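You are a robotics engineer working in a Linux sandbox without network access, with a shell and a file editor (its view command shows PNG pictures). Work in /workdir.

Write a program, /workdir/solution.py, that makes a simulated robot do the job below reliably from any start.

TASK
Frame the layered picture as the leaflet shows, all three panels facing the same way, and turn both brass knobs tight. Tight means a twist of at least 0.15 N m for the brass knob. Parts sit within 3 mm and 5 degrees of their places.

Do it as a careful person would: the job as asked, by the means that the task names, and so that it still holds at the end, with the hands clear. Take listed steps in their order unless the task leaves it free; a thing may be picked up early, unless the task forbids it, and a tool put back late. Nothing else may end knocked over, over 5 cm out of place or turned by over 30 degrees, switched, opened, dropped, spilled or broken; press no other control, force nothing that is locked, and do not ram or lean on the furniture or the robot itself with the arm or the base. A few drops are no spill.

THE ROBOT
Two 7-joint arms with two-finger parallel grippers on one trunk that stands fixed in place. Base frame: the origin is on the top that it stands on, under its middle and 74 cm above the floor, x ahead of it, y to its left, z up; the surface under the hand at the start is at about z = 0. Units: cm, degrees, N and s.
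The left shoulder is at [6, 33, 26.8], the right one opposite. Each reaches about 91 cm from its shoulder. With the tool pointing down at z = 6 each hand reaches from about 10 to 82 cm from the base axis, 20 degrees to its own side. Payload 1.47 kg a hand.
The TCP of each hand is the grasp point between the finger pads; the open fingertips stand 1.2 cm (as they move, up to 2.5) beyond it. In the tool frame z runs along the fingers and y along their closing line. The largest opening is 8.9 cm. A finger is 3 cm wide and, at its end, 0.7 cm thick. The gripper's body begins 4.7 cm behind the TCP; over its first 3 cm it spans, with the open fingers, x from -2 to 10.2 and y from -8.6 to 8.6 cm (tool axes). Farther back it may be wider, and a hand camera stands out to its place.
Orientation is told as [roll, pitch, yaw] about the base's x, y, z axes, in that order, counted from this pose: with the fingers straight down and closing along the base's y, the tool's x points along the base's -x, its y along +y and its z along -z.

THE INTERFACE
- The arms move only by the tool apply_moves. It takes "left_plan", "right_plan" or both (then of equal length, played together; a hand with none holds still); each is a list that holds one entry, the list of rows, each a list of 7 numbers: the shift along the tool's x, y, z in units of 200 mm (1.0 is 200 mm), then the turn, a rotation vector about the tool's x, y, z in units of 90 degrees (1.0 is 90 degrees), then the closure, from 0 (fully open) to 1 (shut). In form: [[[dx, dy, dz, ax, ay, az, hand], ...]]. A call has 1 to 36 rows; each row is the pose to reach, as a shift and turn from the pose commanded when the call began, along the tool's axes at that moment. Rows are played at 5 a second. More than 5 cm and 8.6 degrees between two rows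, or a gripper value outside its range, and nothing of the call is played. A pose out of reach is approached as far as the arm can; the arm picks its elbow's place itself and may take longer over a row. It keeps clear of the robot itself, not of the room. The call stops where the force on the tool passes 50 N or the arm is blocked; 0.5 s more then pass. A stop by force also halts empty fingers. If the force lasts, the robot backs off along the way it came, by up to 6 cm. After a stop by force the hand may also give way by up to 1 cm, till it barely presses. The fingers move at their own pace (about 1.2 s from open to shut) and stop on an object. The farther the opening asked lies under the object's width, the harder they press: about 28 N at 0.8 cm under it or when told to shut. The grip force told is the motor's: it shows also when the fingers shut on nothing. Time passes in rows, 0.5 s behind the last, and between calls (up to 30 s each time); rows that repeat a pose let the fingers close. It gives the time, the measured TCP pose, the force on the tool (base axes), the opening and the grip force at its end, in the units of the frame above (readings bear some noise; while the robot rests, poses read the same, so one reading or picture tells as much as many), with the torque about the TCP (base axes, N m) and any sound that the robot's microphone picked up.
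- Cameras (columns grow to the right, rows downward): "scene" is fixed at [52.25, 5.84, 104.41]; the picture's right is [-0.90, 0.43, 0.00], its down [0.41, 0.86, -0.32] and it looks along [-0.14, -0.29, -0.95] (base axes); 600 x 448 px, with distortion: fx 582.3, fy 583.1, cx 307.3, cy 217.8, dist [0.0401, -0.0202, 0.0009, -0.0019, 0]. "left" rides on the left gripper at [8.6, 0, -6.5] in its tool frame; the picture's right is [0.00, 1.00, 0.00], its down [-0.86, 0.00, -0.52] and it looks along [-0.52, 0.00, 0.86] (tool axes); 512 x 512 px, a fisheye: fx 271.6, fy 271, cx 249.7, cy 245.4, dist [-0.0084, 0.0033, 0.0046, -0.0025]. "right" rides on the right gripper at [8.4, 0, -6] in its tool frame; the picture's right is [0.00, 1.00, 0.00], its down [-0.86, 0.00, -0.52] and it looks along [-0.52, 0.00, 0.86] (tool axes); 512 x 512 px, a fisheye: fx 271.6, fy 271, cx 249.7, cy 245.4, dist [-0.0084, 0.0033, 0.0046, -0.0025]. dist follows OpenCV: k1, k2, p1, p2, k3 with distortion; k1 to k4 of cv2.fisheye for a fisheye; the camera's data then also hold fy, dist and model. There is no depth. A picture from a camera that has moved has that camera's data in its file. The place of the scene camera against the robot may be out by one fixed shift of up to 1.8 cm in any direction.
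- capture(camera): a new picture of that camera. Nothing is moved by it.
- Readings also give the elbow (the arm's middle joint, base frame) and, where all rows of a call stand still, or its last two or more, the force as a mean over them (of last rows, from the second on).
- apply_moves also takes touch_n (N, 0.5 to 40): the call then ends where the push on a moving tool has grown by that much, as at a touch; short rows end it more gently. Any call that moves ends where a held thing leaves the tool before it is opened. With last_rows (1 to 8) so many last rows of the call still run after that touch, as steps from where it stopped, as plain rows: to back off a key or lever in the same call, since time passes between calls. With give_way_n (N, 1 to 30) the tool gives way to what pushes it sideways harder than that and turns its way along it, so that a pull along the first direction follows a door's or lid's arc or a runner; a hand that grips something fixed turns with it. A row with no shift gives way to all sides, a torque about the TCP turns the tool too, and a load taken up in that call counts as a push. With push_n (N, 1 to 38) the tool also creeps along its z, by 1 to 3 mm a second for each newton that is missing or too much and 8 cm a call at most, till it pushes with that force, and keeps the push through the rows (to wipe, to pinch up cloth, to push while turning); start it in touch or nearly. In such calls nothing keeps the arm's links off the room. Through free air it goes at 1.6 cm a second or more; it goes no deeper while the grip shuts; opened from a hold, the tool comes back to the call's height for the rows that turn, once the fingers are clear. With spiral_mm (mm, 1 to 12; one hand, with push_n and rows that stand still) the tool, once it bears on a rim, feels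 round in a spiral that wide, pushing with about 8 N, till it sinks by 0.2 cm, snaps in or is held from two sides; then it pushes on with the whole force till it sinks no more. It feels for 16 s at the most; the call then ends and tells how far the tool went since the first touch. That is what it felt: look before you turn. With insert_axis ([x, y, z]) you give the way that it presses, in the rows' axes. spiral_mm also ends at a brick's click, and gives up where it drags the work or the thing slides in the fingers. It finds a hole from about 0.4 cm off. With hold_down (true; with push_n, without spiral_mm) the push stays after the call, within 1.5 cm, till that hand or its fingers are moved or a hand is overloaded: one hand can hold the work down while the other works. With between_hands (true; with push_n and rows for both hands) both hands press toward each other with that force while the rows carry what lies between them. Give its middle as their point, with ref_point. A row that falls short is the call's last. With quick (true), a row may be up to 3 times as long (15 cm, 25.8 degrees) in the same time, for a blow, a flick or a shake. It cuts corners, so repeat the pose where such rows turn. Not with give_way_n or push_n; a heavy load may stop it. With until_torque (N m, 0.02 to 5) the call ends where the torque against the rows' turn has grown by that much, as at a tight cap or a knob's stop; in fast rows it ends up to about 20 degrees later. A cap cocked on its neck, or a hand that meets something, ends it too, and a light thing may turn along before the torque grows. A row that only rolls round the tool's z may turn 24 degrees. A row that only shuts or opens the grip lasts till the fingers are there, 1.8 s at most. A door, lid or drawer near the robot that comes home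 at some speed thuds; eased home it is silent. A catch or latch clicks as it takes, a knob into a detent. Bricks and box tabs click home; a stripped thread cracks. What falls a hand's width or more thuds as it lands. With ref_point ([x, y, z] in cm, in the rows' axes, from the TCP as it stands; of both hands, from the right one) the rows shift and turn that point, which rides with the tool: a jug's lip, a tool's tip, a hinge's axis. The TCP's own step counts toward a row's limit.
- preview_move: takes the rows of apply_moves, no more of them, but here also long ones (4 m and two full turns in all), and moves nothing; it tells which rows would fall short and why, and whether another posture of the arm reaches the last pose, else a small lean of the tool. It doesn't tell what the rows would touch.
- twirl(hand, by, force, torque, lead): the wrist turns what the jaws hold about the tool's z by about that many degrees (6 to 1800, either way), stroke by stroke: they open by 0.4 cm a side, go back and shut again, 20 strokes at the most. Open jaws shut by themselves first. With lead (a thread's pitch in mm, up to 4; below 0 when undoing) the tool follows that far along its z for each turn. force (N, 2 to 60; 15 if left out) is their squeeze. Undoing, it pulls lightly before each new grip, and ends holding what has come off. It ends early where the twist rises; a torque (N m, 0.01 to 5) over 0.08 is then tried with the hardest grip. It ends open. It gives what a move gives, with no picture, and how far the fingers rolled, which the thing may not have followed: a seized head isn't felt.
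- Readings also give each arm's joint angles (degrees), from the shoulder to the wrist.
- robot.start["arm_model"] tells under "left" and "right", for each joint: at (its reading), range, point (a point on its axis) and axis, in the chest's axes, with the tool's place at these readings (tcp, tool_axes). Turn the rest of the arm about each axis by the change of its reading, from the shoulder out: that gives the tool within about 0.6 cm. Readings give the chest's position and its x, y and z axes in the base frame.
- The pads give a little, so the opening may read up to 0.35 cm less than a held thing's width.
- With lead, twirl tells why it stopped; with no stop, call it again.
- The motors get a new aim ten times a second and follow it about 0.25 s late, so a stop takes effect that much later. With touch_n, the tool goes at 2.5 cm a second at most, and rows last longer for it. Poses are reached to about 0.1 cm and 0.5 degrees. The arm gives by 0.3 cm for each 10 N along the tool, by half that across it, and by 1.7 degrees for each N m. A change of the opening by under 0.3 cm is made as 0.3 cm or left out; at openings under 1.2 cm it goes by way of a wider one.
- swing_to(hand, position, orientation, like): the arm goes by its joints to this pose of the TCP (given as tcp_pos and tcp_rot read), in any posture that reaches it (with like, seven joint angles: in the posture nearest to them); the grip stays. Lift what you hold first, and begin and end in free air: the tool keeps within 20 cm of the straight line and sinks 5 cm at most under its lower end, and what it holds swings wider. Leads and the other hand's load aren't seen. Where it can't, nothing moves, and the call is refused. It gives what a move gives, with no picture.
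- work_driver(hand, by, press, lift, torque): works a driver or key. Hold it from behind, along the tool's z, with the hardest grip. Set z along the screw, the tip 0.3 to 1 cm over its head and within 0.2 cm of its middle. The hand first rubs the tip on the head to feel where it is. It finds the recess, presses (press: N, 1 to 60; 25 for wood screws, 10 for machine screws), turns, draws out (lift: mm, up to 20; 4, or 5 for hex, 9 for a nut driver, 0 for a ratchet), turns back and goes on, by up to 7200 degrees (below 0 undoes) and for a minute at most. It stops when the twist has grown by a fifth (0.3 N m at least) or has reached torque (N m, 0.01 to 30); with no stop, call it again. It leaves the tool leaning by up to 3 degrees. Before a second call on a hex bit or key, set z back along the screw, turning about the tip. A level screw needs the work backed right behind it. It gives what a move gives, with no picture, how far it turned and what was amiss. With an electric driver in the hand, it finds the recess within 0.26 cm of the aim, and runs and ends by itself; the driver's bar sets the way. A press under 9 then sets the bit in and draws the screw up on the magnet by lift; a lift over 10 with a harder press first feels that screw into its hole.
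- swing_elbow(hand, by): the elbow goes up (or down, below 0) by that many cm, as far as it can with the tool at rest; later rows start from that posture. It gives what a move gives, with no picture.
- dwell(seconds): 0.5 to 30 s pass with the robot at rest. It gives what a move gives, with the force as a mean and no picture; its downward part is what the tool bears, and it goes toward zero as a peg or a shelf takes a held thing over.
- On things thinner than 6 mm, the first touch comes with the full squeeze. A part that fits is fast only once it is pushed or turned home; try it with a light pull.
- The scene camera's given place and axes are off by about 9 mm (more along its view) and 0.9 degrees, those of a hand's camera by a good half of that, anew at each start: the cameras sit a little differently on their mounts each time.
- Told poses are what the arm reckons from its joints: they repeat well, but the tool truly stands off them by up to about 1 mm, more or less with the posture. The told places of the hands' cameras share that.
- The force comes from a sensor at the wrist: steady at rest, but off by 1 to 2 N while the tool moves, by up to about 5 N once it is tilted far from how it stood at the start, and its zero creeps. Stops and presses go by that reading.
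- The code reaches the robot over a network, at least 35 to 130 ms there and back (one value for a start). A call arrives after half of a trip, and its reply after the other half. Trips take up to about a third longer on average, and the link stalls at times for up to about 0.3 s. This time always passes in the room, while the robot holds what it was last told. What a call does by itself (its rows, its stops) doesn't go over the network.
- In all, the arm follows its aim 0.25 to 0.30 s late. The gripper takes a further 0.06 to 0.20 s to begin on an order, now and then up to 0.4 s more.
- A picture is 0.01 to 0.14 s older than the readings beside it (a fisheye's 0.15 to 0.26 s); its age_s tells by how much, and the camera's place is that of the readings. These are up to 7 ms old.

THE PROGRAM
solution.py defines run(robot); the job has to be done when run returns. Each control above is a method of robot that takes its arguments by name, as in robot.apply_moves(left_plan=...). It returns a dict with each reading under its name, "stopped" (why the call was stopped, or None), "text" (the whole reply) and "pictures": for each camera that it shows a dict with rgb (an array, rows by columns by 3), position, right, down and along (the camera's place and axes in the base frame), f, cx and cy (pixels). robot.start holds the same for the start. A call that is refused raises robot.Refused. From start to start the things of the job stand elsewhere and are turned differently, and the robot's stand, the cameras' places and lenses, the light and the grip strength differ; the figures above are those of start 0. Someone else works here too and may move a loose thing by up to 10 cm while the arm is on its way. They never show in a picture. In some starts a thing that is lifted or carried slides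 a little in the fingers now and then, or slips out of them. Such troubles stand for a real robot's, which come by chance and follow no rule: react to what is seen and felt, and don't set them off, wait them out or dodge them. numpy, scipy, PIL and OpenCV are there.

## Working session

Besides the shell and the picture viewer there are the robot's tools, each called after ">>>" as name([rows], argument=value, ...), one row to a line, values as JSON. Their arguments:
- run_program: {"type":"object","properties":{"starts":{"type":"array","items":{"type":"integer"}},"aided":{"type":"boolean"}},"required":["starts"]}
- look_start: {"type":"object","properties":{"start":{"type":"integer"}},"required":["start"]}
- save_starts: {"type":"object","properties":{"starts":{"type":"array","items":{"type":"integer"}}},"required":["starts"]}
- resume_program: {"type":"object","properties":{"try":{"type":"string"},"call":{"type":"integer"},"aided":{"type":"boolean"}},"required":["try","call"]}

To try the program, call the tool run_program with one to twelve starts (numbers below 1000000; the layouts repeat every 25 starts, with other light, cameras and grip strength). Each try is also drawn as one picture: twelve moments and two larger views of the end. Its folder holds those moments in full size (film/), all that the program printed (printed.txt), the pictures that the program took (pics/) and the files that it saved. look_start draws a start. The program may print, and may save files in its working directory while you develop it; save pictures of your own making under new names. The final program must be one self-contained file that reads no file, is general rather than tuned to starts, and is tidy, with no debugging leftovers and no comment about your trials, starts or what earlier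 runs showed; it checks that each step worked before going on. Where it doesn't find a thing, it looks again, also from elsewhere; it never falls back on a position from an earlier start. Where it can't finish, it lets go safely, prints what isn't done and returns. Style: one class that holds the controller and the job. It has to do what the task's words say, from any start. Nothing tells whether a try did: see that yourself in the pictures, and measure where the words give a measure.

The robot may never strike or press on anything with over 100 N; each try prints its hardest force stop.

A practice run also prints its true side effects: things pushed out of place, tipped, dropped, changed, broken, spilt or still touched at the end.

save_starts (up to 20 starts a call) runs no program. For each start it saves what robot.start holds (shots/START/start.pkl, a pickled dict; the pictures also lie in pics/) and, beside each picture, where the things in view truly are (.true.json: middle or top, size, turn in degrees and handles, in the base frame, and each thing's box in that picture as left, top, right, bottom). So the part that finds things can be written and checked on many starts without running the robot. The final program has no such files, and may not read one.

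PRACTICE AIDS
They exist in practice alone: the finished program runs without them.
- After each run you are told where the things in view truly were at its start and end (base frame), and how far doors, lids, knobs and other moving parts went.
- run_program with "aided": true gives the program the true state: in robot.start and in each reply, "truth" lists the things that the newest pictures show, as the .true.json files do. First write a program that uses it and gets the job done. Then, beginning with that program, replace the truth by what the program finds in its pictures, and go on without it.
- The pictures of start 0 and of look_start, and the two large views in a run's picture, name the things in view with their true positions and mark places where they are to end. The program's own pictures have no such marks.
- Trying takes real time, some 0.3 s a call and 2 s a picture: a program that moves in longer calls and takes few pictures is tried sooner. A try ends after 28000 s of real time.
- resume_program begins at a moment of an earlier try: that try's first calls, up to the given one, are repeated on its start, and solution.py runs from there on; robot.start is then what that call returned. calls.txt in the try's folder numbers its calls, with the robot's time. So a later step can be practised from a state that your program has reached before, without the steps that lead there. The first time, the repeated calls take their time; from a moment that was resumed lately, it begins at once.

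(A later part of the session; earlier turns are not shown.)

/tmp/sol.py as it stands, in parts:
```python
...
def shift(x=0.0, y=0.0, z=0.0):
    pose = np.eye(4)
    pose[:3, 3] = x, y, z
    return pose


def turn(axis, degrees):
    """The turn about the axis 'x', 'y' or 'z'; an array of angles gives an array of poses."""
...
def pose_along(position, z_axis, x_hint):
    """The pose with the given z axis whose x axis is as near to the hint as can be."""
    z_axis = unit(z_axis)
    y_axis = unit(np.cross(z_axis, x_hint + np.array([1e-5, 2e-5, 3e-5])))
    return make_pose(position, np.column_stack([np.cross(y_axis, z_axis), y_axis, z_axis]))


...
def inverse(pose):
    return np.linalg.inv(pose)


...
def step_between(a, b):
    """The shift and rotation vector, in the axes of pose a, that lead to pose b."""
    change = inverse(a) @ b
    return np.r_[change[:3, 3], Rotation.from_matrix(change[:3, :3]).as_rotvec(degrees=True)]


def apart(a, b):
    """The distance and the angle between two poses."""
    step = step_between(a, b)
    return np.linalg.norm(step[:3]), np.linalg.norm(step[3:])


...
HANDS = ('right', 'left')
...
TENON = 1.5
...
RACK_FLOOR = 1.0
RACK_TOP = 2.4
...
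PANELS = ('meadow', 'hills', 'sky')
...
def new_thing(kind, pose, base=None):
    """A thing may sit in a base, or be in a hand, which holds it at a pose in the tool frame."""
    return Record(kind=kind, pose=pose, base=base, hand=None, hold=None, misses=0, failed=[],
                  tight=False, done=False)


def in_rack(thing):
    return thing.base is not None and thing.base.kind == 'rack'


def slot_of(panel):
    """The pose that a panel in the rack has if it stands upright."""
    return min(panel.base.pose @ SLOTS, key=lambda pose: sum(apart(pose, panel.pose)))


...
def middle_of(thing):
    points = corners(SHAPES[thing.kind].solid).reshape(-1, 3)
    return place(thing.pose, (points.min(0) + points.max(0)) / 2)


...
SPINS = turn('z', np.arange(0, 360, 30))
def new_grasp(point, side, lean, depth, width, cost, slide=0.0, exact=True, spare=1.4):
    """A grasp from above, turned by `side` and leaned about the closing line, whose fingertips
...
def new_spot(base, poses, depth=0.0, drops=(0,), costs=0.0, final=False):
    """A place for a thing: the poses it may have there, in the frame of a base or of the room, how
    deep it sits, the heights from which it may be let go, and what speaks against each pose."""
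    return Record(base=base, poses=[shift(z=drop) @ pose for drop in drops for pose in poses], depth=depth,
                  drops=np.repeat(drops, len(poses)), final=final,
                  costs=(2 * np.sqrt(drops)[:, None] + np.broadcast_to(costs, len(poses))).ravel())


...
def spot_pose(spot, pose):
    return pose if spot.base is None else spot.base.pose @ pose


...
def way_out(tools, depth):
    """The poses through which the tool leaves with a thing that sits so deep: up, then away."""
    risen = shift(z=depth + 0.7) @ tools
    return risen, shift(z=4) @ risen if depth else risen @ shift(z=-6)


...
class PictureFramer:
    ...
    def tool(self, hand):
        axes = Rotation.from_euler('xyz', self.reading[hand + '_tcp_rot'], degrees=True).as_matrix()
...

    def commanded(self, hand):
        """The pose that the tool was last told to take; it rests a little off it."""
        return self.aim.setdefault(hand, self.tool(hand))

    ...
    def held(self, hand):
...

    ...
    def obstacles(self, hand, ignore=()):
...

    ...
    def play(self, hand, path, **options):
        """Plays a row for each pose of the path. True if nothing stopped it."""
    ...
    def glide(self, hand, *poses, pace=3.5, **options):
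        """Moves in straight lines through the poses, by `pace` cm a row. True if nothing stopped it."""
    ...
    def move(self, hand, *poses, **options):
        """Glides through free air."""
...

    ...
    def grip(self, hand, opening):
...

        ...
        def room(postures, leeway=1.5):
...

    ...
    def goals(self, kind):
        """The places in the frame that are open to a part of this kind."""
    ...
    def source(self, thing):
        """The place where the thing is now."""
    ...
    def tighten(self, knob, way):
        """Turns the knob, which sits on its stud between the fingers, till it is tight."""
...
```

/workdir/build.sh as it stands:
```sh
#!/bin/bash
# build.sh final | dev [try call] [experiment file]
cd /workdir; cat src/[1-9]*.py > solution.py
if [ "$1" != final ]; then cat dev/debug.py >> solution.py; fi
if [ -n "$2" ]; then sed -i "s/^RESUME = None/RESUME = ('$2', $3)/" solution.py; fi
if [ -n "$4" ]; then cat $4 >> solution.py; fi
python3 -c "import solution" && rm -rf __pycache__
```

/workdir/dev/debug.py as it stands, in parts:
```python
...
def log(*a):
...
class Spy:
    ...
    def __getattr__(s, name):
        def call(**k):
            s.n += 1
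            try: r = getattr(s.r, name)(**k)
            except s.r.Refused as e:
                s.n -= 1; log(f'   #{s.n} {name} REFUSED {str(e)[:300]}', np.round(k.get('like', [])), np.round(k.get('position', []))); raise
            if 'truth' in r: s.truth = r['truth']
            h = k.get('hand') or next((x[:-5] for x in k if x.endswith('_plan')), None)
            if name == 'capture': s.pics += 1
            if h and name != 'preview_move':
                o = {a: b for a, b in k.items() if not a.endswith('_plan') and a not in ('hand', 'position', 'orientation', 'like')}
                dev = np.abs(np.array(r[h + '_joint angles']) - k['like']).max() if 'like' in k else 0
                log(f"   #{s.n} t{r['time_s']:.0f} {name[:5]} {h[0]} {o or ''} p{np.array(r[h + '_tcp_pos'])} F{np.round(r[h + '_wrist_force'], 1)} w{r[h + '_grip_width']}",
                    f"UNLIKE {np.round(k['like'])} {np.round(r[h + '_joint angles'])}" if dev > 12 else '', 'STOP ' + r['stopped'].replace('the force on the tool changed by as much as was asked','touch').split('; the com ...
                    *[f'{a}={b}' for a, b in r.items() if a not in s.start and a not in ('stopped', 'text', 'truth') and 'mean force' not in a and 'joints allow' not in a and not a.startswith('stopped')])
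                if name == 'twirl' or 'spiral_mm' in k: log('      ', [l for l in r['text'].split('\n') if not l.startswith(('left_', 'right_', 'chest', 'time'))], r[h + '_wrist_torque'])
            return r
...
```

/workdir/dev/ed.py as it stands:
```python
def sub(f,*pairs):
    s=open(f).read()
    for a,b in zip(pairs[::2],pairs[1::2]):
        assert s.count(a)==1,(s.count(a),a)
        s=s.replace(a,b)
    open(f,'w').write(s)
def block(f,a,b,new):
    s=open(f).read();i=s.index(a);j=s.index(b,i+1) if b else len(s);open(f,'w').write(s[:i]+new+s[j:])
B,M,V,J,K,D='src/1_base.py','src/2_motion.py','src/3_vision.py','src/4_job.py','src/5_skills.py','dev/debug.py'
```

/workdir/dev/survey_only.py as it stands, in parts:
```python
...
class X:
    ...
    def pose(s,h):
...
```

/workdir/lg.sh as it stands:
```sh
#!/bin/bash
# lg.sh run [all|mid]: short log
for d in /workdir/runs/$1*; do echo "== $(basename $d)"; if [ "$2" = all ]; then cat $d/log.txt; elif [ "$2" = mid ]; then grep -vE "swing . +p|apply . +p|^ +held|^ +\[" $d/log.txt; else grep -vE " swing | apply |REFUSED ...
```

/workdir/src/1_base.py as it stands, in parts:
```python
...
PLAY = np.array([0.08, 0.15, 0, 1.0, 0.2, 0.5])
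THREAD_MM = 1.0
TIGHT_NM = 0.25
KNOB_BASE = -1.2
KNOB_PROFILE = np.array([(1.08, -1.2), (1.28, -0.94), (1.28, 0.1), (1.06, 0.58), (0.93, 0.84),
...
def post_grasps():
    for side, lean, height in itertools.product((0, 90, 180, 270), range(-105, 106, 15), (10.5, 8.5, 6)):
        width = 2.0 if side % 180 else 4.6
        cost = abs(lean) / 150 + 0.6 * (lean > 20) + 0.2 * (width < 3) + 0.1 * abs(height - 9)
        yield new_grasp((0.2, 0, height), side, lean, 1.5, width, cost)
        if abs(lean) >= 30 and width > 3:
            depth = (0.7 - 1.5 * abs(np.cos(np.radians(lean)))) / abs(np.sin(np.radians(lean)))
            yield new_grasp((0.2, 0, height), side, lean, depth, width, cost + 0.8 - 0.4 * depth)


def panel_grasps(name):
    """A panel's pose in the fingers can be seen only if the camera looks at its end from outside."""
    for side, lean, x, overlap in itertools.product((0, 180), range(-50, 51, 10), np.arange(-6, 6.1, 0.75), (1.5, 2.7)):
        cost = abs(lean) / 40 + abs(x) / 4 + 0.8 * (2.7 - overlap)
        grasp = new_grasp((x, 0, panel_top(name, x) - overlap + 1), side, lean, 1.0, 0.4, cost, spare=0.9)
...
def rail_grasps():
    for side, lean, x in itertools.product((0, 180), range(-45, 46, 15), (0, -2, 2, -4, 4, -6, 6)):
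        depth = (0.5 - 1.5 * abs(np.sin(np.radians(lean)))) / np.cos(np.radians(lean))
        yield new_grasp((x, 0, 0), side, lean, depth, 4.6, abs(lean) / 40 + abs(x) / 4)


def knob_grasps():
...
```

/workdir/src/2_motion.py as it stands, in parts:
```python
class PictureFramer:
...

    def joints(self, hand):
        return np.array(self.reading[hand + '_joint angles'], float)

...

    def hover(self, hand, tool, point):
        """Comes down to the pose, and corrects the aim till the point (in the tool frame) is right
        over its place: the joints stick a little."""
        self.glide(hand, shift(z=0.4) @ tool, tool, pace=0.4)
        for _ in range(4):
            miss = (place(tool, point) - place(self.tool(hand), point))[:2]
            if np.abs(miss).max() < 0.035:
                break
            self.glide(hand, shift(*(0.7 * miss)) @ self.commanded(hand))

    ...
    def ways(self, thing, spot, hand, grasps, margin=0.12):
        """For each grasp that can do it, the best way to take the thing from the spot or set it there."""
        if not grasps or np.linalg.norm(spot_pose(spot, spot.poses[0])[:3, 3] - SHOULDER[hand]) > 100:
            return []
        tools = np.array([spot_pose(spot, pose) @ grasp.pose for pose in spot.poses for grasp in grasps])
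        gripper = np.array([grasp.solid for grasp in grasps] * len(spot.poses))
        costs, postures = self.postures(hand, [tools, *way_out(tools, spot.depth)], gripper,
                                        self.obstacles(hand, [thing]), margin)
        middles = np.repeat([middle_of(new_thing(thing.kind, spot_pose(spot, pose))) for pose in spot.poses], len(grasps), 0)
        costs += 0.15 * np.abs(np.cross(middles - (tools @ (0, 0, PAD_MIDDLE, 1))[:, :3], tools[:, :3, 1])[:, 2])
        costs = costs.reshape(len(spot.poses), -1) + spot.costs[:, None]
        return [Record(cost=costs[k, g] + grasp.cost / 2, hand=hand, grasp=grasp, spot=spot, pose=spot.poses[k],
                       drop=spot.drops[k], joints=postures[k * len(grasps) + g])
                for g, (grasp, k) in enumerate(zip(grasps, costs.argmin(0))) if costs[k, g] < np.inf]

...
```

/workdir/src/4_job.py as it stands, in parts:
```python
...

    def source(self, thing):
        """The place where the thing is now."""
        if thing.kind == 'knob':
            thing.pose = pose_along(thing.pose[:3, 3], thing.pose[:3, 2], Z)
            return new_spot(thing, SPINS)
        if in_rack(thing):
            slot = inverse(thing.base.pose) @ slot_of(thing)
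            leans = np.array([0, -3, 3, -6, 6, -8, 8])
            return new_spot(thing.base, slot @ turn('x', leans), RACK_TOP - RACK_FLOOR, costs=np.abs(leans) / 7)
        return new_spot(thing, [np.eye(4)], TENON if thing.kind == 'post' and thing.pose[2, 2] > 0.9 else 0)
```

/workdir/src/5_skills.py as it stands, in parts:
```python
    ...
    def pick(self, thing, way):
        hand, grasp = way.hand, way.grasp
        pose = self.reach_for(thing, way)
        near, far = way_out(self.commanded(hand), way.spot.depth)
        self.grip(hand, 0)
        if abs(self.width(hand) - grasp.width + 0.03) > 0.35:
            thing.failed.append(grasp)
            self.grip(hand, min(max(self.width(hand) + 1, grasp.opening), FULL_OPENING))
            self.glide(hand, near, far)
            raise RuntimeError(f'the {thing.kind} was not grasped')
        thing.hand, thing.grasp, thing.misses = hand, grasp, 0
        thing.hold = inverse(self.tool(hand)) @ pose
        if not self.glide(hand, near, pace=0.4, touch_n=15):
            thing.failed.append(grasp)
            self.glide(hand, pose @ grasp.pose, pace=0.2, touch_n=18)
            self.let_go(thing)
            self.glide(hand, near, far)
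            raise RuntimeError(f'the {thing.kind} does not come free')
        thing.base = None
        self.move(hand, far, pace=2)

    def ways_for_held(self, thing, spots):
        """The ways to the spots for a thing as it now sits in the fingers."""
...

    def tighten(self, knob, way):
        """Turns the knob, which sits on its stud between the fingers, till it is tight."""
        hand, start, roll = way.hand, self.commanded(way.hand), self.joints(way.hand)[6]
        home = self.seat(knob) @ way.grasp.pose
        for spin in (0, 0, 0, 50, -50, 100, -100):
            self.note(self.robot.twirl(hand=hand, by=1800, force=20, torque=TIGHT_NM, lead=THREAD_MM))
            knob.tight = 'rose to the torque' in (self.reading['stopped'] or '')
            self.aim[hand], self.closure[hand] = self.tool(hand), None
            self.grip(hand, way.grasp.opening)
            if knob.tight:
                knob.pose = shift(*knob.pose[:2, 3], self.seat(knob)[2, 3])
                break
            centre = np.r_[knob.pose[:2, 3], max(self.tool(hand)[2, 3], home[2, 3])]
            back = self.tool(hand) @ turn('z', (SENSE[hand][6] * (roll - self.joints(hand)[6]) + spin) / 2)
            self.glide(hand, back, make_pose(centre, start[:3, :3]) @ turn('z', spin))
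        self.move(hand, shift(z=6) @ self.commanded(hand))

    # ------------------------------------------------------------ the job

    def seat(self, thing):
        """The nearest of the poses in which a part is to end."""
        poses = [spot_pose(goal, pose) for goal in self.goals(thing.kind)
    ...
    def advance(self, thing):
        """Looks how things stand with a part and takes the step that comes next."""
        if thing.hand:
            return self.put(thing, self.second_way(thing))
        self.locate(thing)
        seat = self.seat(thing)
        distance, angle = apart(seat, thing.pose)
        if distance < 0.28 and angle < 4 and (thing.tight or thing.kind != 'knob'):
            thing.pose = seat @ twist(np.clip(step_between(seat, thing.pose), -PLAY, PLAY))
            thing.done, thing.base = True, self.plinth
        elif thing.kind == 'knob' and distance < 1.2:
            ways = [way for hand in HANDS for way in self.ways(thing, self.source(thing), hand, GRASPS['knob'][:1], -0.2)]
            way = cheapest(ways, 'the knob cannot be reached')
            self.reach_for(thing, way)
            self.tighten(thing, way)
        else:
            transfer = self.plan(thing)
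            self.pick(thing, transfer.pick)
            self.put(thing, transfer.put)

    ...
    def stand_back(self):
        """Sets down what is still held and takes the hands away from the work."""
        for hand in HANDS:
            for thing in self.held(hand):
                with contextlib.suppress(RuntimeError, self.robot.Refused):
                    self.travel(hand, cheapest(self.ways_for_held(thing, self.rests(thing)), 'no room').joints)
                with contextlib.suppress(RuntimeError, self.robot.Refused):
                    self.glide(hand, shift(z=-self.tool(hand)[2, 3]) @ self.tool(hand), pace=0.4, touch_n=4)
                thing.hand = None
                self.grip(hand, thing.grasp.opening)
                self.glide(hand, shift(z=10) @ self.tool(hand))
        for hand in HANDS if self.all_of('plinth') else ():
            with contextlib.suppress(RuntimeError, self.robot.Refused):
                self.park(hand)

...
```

View /workdir/v/a.png

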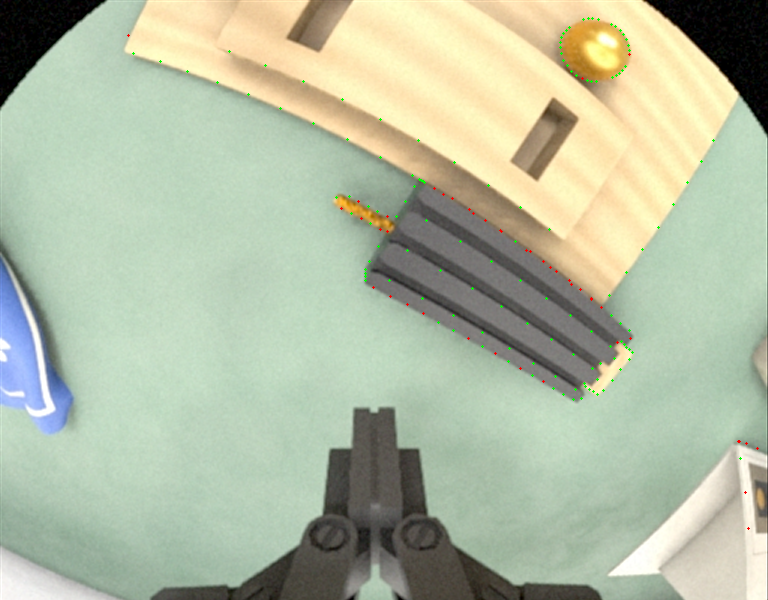

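```bash
cd /workdir && python3 - <<'EOF'
exec(open('/workdir/dev/ed.py').read())
block(K,"    def tighten(","    # ------------------------------------------------------------ the job",'''    def tighten(self, knob, way):
        """Turns the knob, which sits on its stud between the fingers, stroke by stroke: briskly with
        a light grip while it runs freely, then slowly with a firm one, till the wrist feels it tight."""
        hand, middle, seat = way.hand, self.commanded(way.hand), self.seat(knob)
        free, slack = True, self.torque(hand)
        for _ in range(26):
            self.grip(hand, way.grasp.width - 0.4 if free else 0)
            ended = self.roll(hand, middle @ turn('z', STROKE / 2), 20 if free else 4,
                              until_torque=0.08 if free else TIGHT_NM + 0.05)
            knob.tight = not free and not ended and self.torque(hand) - slack > TIGHT_NM
            self.grip(hand, way.grasp.opening)
            free, slack = ended, self.torque(hand)
            if knob.tight:
                knob.pose = shift(*knob.pose[:2, 3], seat[2, 3])
                break
            self.roll(hand, middle @ turn('z', -STROKE / 2), 23)
            middle = shift(z=max(-THREAD * STROKE / 360, (seat @ way.grasp.pose - middle)[2, 3])) @ middle
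            self.glide(hand, middle @ turn('z', -STROKE / 2))
        self.move(hand, shift(z=6) @ self.commanded(hand))

''')
sub(B,'''THREAD_MM = 1.0
TIGHT_NM = 0.25
''','''THREAD = 0.1
STROKE = 140
TIGHT_NM = 0.2
''')
sub(M,'''    def joints(self, hand):''','''    def torque(self, hand):
        """The torque on the tool about the vertical."""
        return self.reading[hand + '_wrist_torque'][2]

    def joints(self, hand):''',
'''    def hover(self, hand, tool, point):''','''    def roll(self, hand, tool, pace, **options):
        """Rolls the tool to the pose's turn, by `pace` degrees a row. True if nothing stopped it."""
        degrees = step_between(self.commanded(hand), tool)[5]
        turns = turn('z', np.linspace(0, degrees, int(abs(degrees) / pace) + 2)[1:])
        return self.play(hand, self.commanded(hand) @ turns, **options)

    def hover(self, hand, tool, point):''',
'''        for hand in HANDS:
            for thing in self.held(hand):
                thing.pose = self.tool(hand) @ thing.hold
''','''        if 'left the tool' in (reply['stopped'] or ''):
            self.reading = {**self.robot.dwell(seconds=2), 'stopped': reply['stopped']}
        for hand in HANDS:
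            for thing in self.held(hand):
                thing.pose = self.tool(hand) @ thing.hold
''',
'''        costs, postures = self.postures(hand, [tools, *way_out(tools, spot.depth)], gripper,
                                        self.obstacles(hand, [thing]), margin)
''','''        rolls = np.array([-2, -1, 0, 1, 2, 1, 0]) * STROKE / 4 if thing.kind == 'knob' and spot.depth else [0]
        stages = [tools @ turn('z', roll) for roll in rolls] + [*way_out(tools, spot.depth)]
        costs, postures = self.postures(hand, stages, gripper, self.obstacles(hand, [thing]), margin)
''')
block(J,"    def source(",None,'''    def source(self, thing):
        """The place where the thing is now."""
        if in_rack(thing):
            slot = inverse(thing.base.pose) @ slot_of(thing)
            leans = np.array([0, -3, 3, -6, 6, -8, 8])
            return new_spot(thing.base, slot @ turn('x', leans), RACK_TOP - RACK_FLOOR, costs=np.abs(leans) / 7)
        depth = TENON if thing.kind == 'post' and thing.pose[2, 2] > 0.9 else 0
        for goal in self.goals(thing.kind):
            offset = (thing.pose - spot_pose(goal, goal.poses[0]))[:3, 3]
            if np.linalg.norm(offset[:2]) < (3.5 if thing.kind in PANELS else 1) and offset[2] > -0.5:
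                depth = max(depth, goal.depth - offset[2], 0.5)
        if thing.kind == 'knob':
            thing.pose = pose_along(thing.pose[:3, 3], thing.pose[:3, 2], Z)
        return new_spot(thing, SPINS if thing.kind == 'knob' else [np.eye(4)], depth)
''')
sub(K,'''        distance, angle = apart(seat, thing.pose)
        if distance < 0.28 and angle < 4 and (thing.tight or thing.kind != 'knob'):
''','''        # A part that is this near its place, and as low, is held there by its socket, grooves or studs.
        offset = np.abs(middle_of(thing) - middle_of(new_thing(thing.kind, seat)))
        if np.all(offset < (0.5, 0.5, 0.28)) and (thing.tight if thing.kind == 'knob' else apart(seat, thing.pose)[1] < 4):
''',"        elif thing.kind == 'knob' and distance < 1.2:","        elif thing.kind == 'knob' and np.all(offset < (0.6, 0.6, 1.1)):",
'''        self.move(hand, far, pace=2)

    def ways_for_held''','''        self.move(hand, far, pace=0.5, touch_n=10)

    def ways_for_held''')
sub(B,'''            yield new_grasp((0.2, 0, height), side, lean, depth, width, cost + 0.8 - 0.4 * depth)
''','''            yield new_grasp((0.2, 0, height), side, lean, depth, width, cost + 0.8 - 0.4 * depth)
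    # Where it lies close to something, the fingertips take it wherever there is room.
    for side, lean, height, depth in itertools.product((0, 90, 180, 270), (-105, -90, -75, 75, 90, 105),
                                                       np.arange(1, 12, 1.5), (-0.3, 0, 0.6)):
        yield new_grasp((0.2, 0, height), side, lean, depth, 2.0 if side % 180 else 4.6,
                        5 + abs(height - 6) / 2 - 2 * depth, exact=False, spare=0.7)
''','''        yield new_grasp((x, 0, 0), side, lean, depth, 4.6, abs(lean) / 40 + abs(x) / 4)
''','''        yield new_grasp((x, 0, 0), side, lean, depth, 4.6, abs(lean) / 40 + abs(x) / 4)
        yield new_grasp((1.3 * x, 0, 0), side, lean, depth - 0.6, 4.6, 5 + abs(lean) / 20 + abs(x) / 2, spare=0.7)
''')
sub(D,"if name == 'twirl' or 'spiral_mm' in k: log(","if 'until_torque' in k: log('       torque', r[h + '_wrist_torque'], np.round(r[h + '_joint angles']))\n                if name == 'twirl' or 'spiral_mm' in k: log(")
EOF
sed -i 's/| twirl /| twirl |^ +torque/; s/apply . +p|^ +held/apply . +p|^ +torque|^ +held/' lg.sh; ./build.sh dev 027_start404 303
```

```text
(no output)
```

>>> resume_program(try="027_start404", call=303, aided=true)

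```text
start 404: the program ran to its end; ended at 2733 s after 1912 calls; force stops 0; side effects: none; picture: runs/031_start404/film.png
truly, at the start (base frame, cm): picture plinth middle [39.4, -35.4, 1.4], turned 165.0 degrees; frame post middle [67.8, -69.1, 1.8], turned 116.0 degrees; frame post middle [51.2, -52.3, 1.8], turned -45.0 degrees; frame rail middle [46.0, -71.0, 1.5], turned 128.0 degrees; meadow panel middle [17.0, -21.5, 3.7], turned -43.0 degrees; hills panel middle [13.5, -25.3, 5.4], turned -43.0 degrees; sky panel middle [20.6, -17.7, 7.2], turned -43.0 degrees; brass knob middle [45.8, -58.8, 2.0], turned 124.0 degrees; brass knob middle [55.5, -60.1, 2.0], turned -46.0 degrees; leaflet middle [44.3, -6.7, 13.3], turned -44.0 degrees; moulding board middle [56.5, -64.7, 1.3], turned -45.0 degrees; panel rack middle [17.0, -21.5, 1.2], turned -43.0 degrees
truly, at the end (base frame, cm): picture plinth middle [39.4, -35.4, 1.4], turned 165.0 degrees; frame post middle [30.2, -33.0, 9.6], turned 165.0 degrees; frame post middle [48.6, -37.9, 9.6], turned -16.0 degrees; frame rail middle [39.4, -35.5, 16.1], turned 165.0 degrees; hills panel middle [39.4, -35.4, 7.2], turned 165.0 degrees; sky panel middle [39.0, -36.8, 9.0], turned 165.0 degrees; brass knob middle [45.8, -58.8, 2.0], turned 124.0 degrees; brass knob middle [48.8, -38.0, 18.1], turned 168.0 degrees; leaflet middle [44.3, -6.7, 13.3], turned -44.0 degrees
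Stopping: the knob could not be brought to its place. Not in place yet: knob, knob.
done 6 calls 2215 pics 53 real 3862 cpu 80
```

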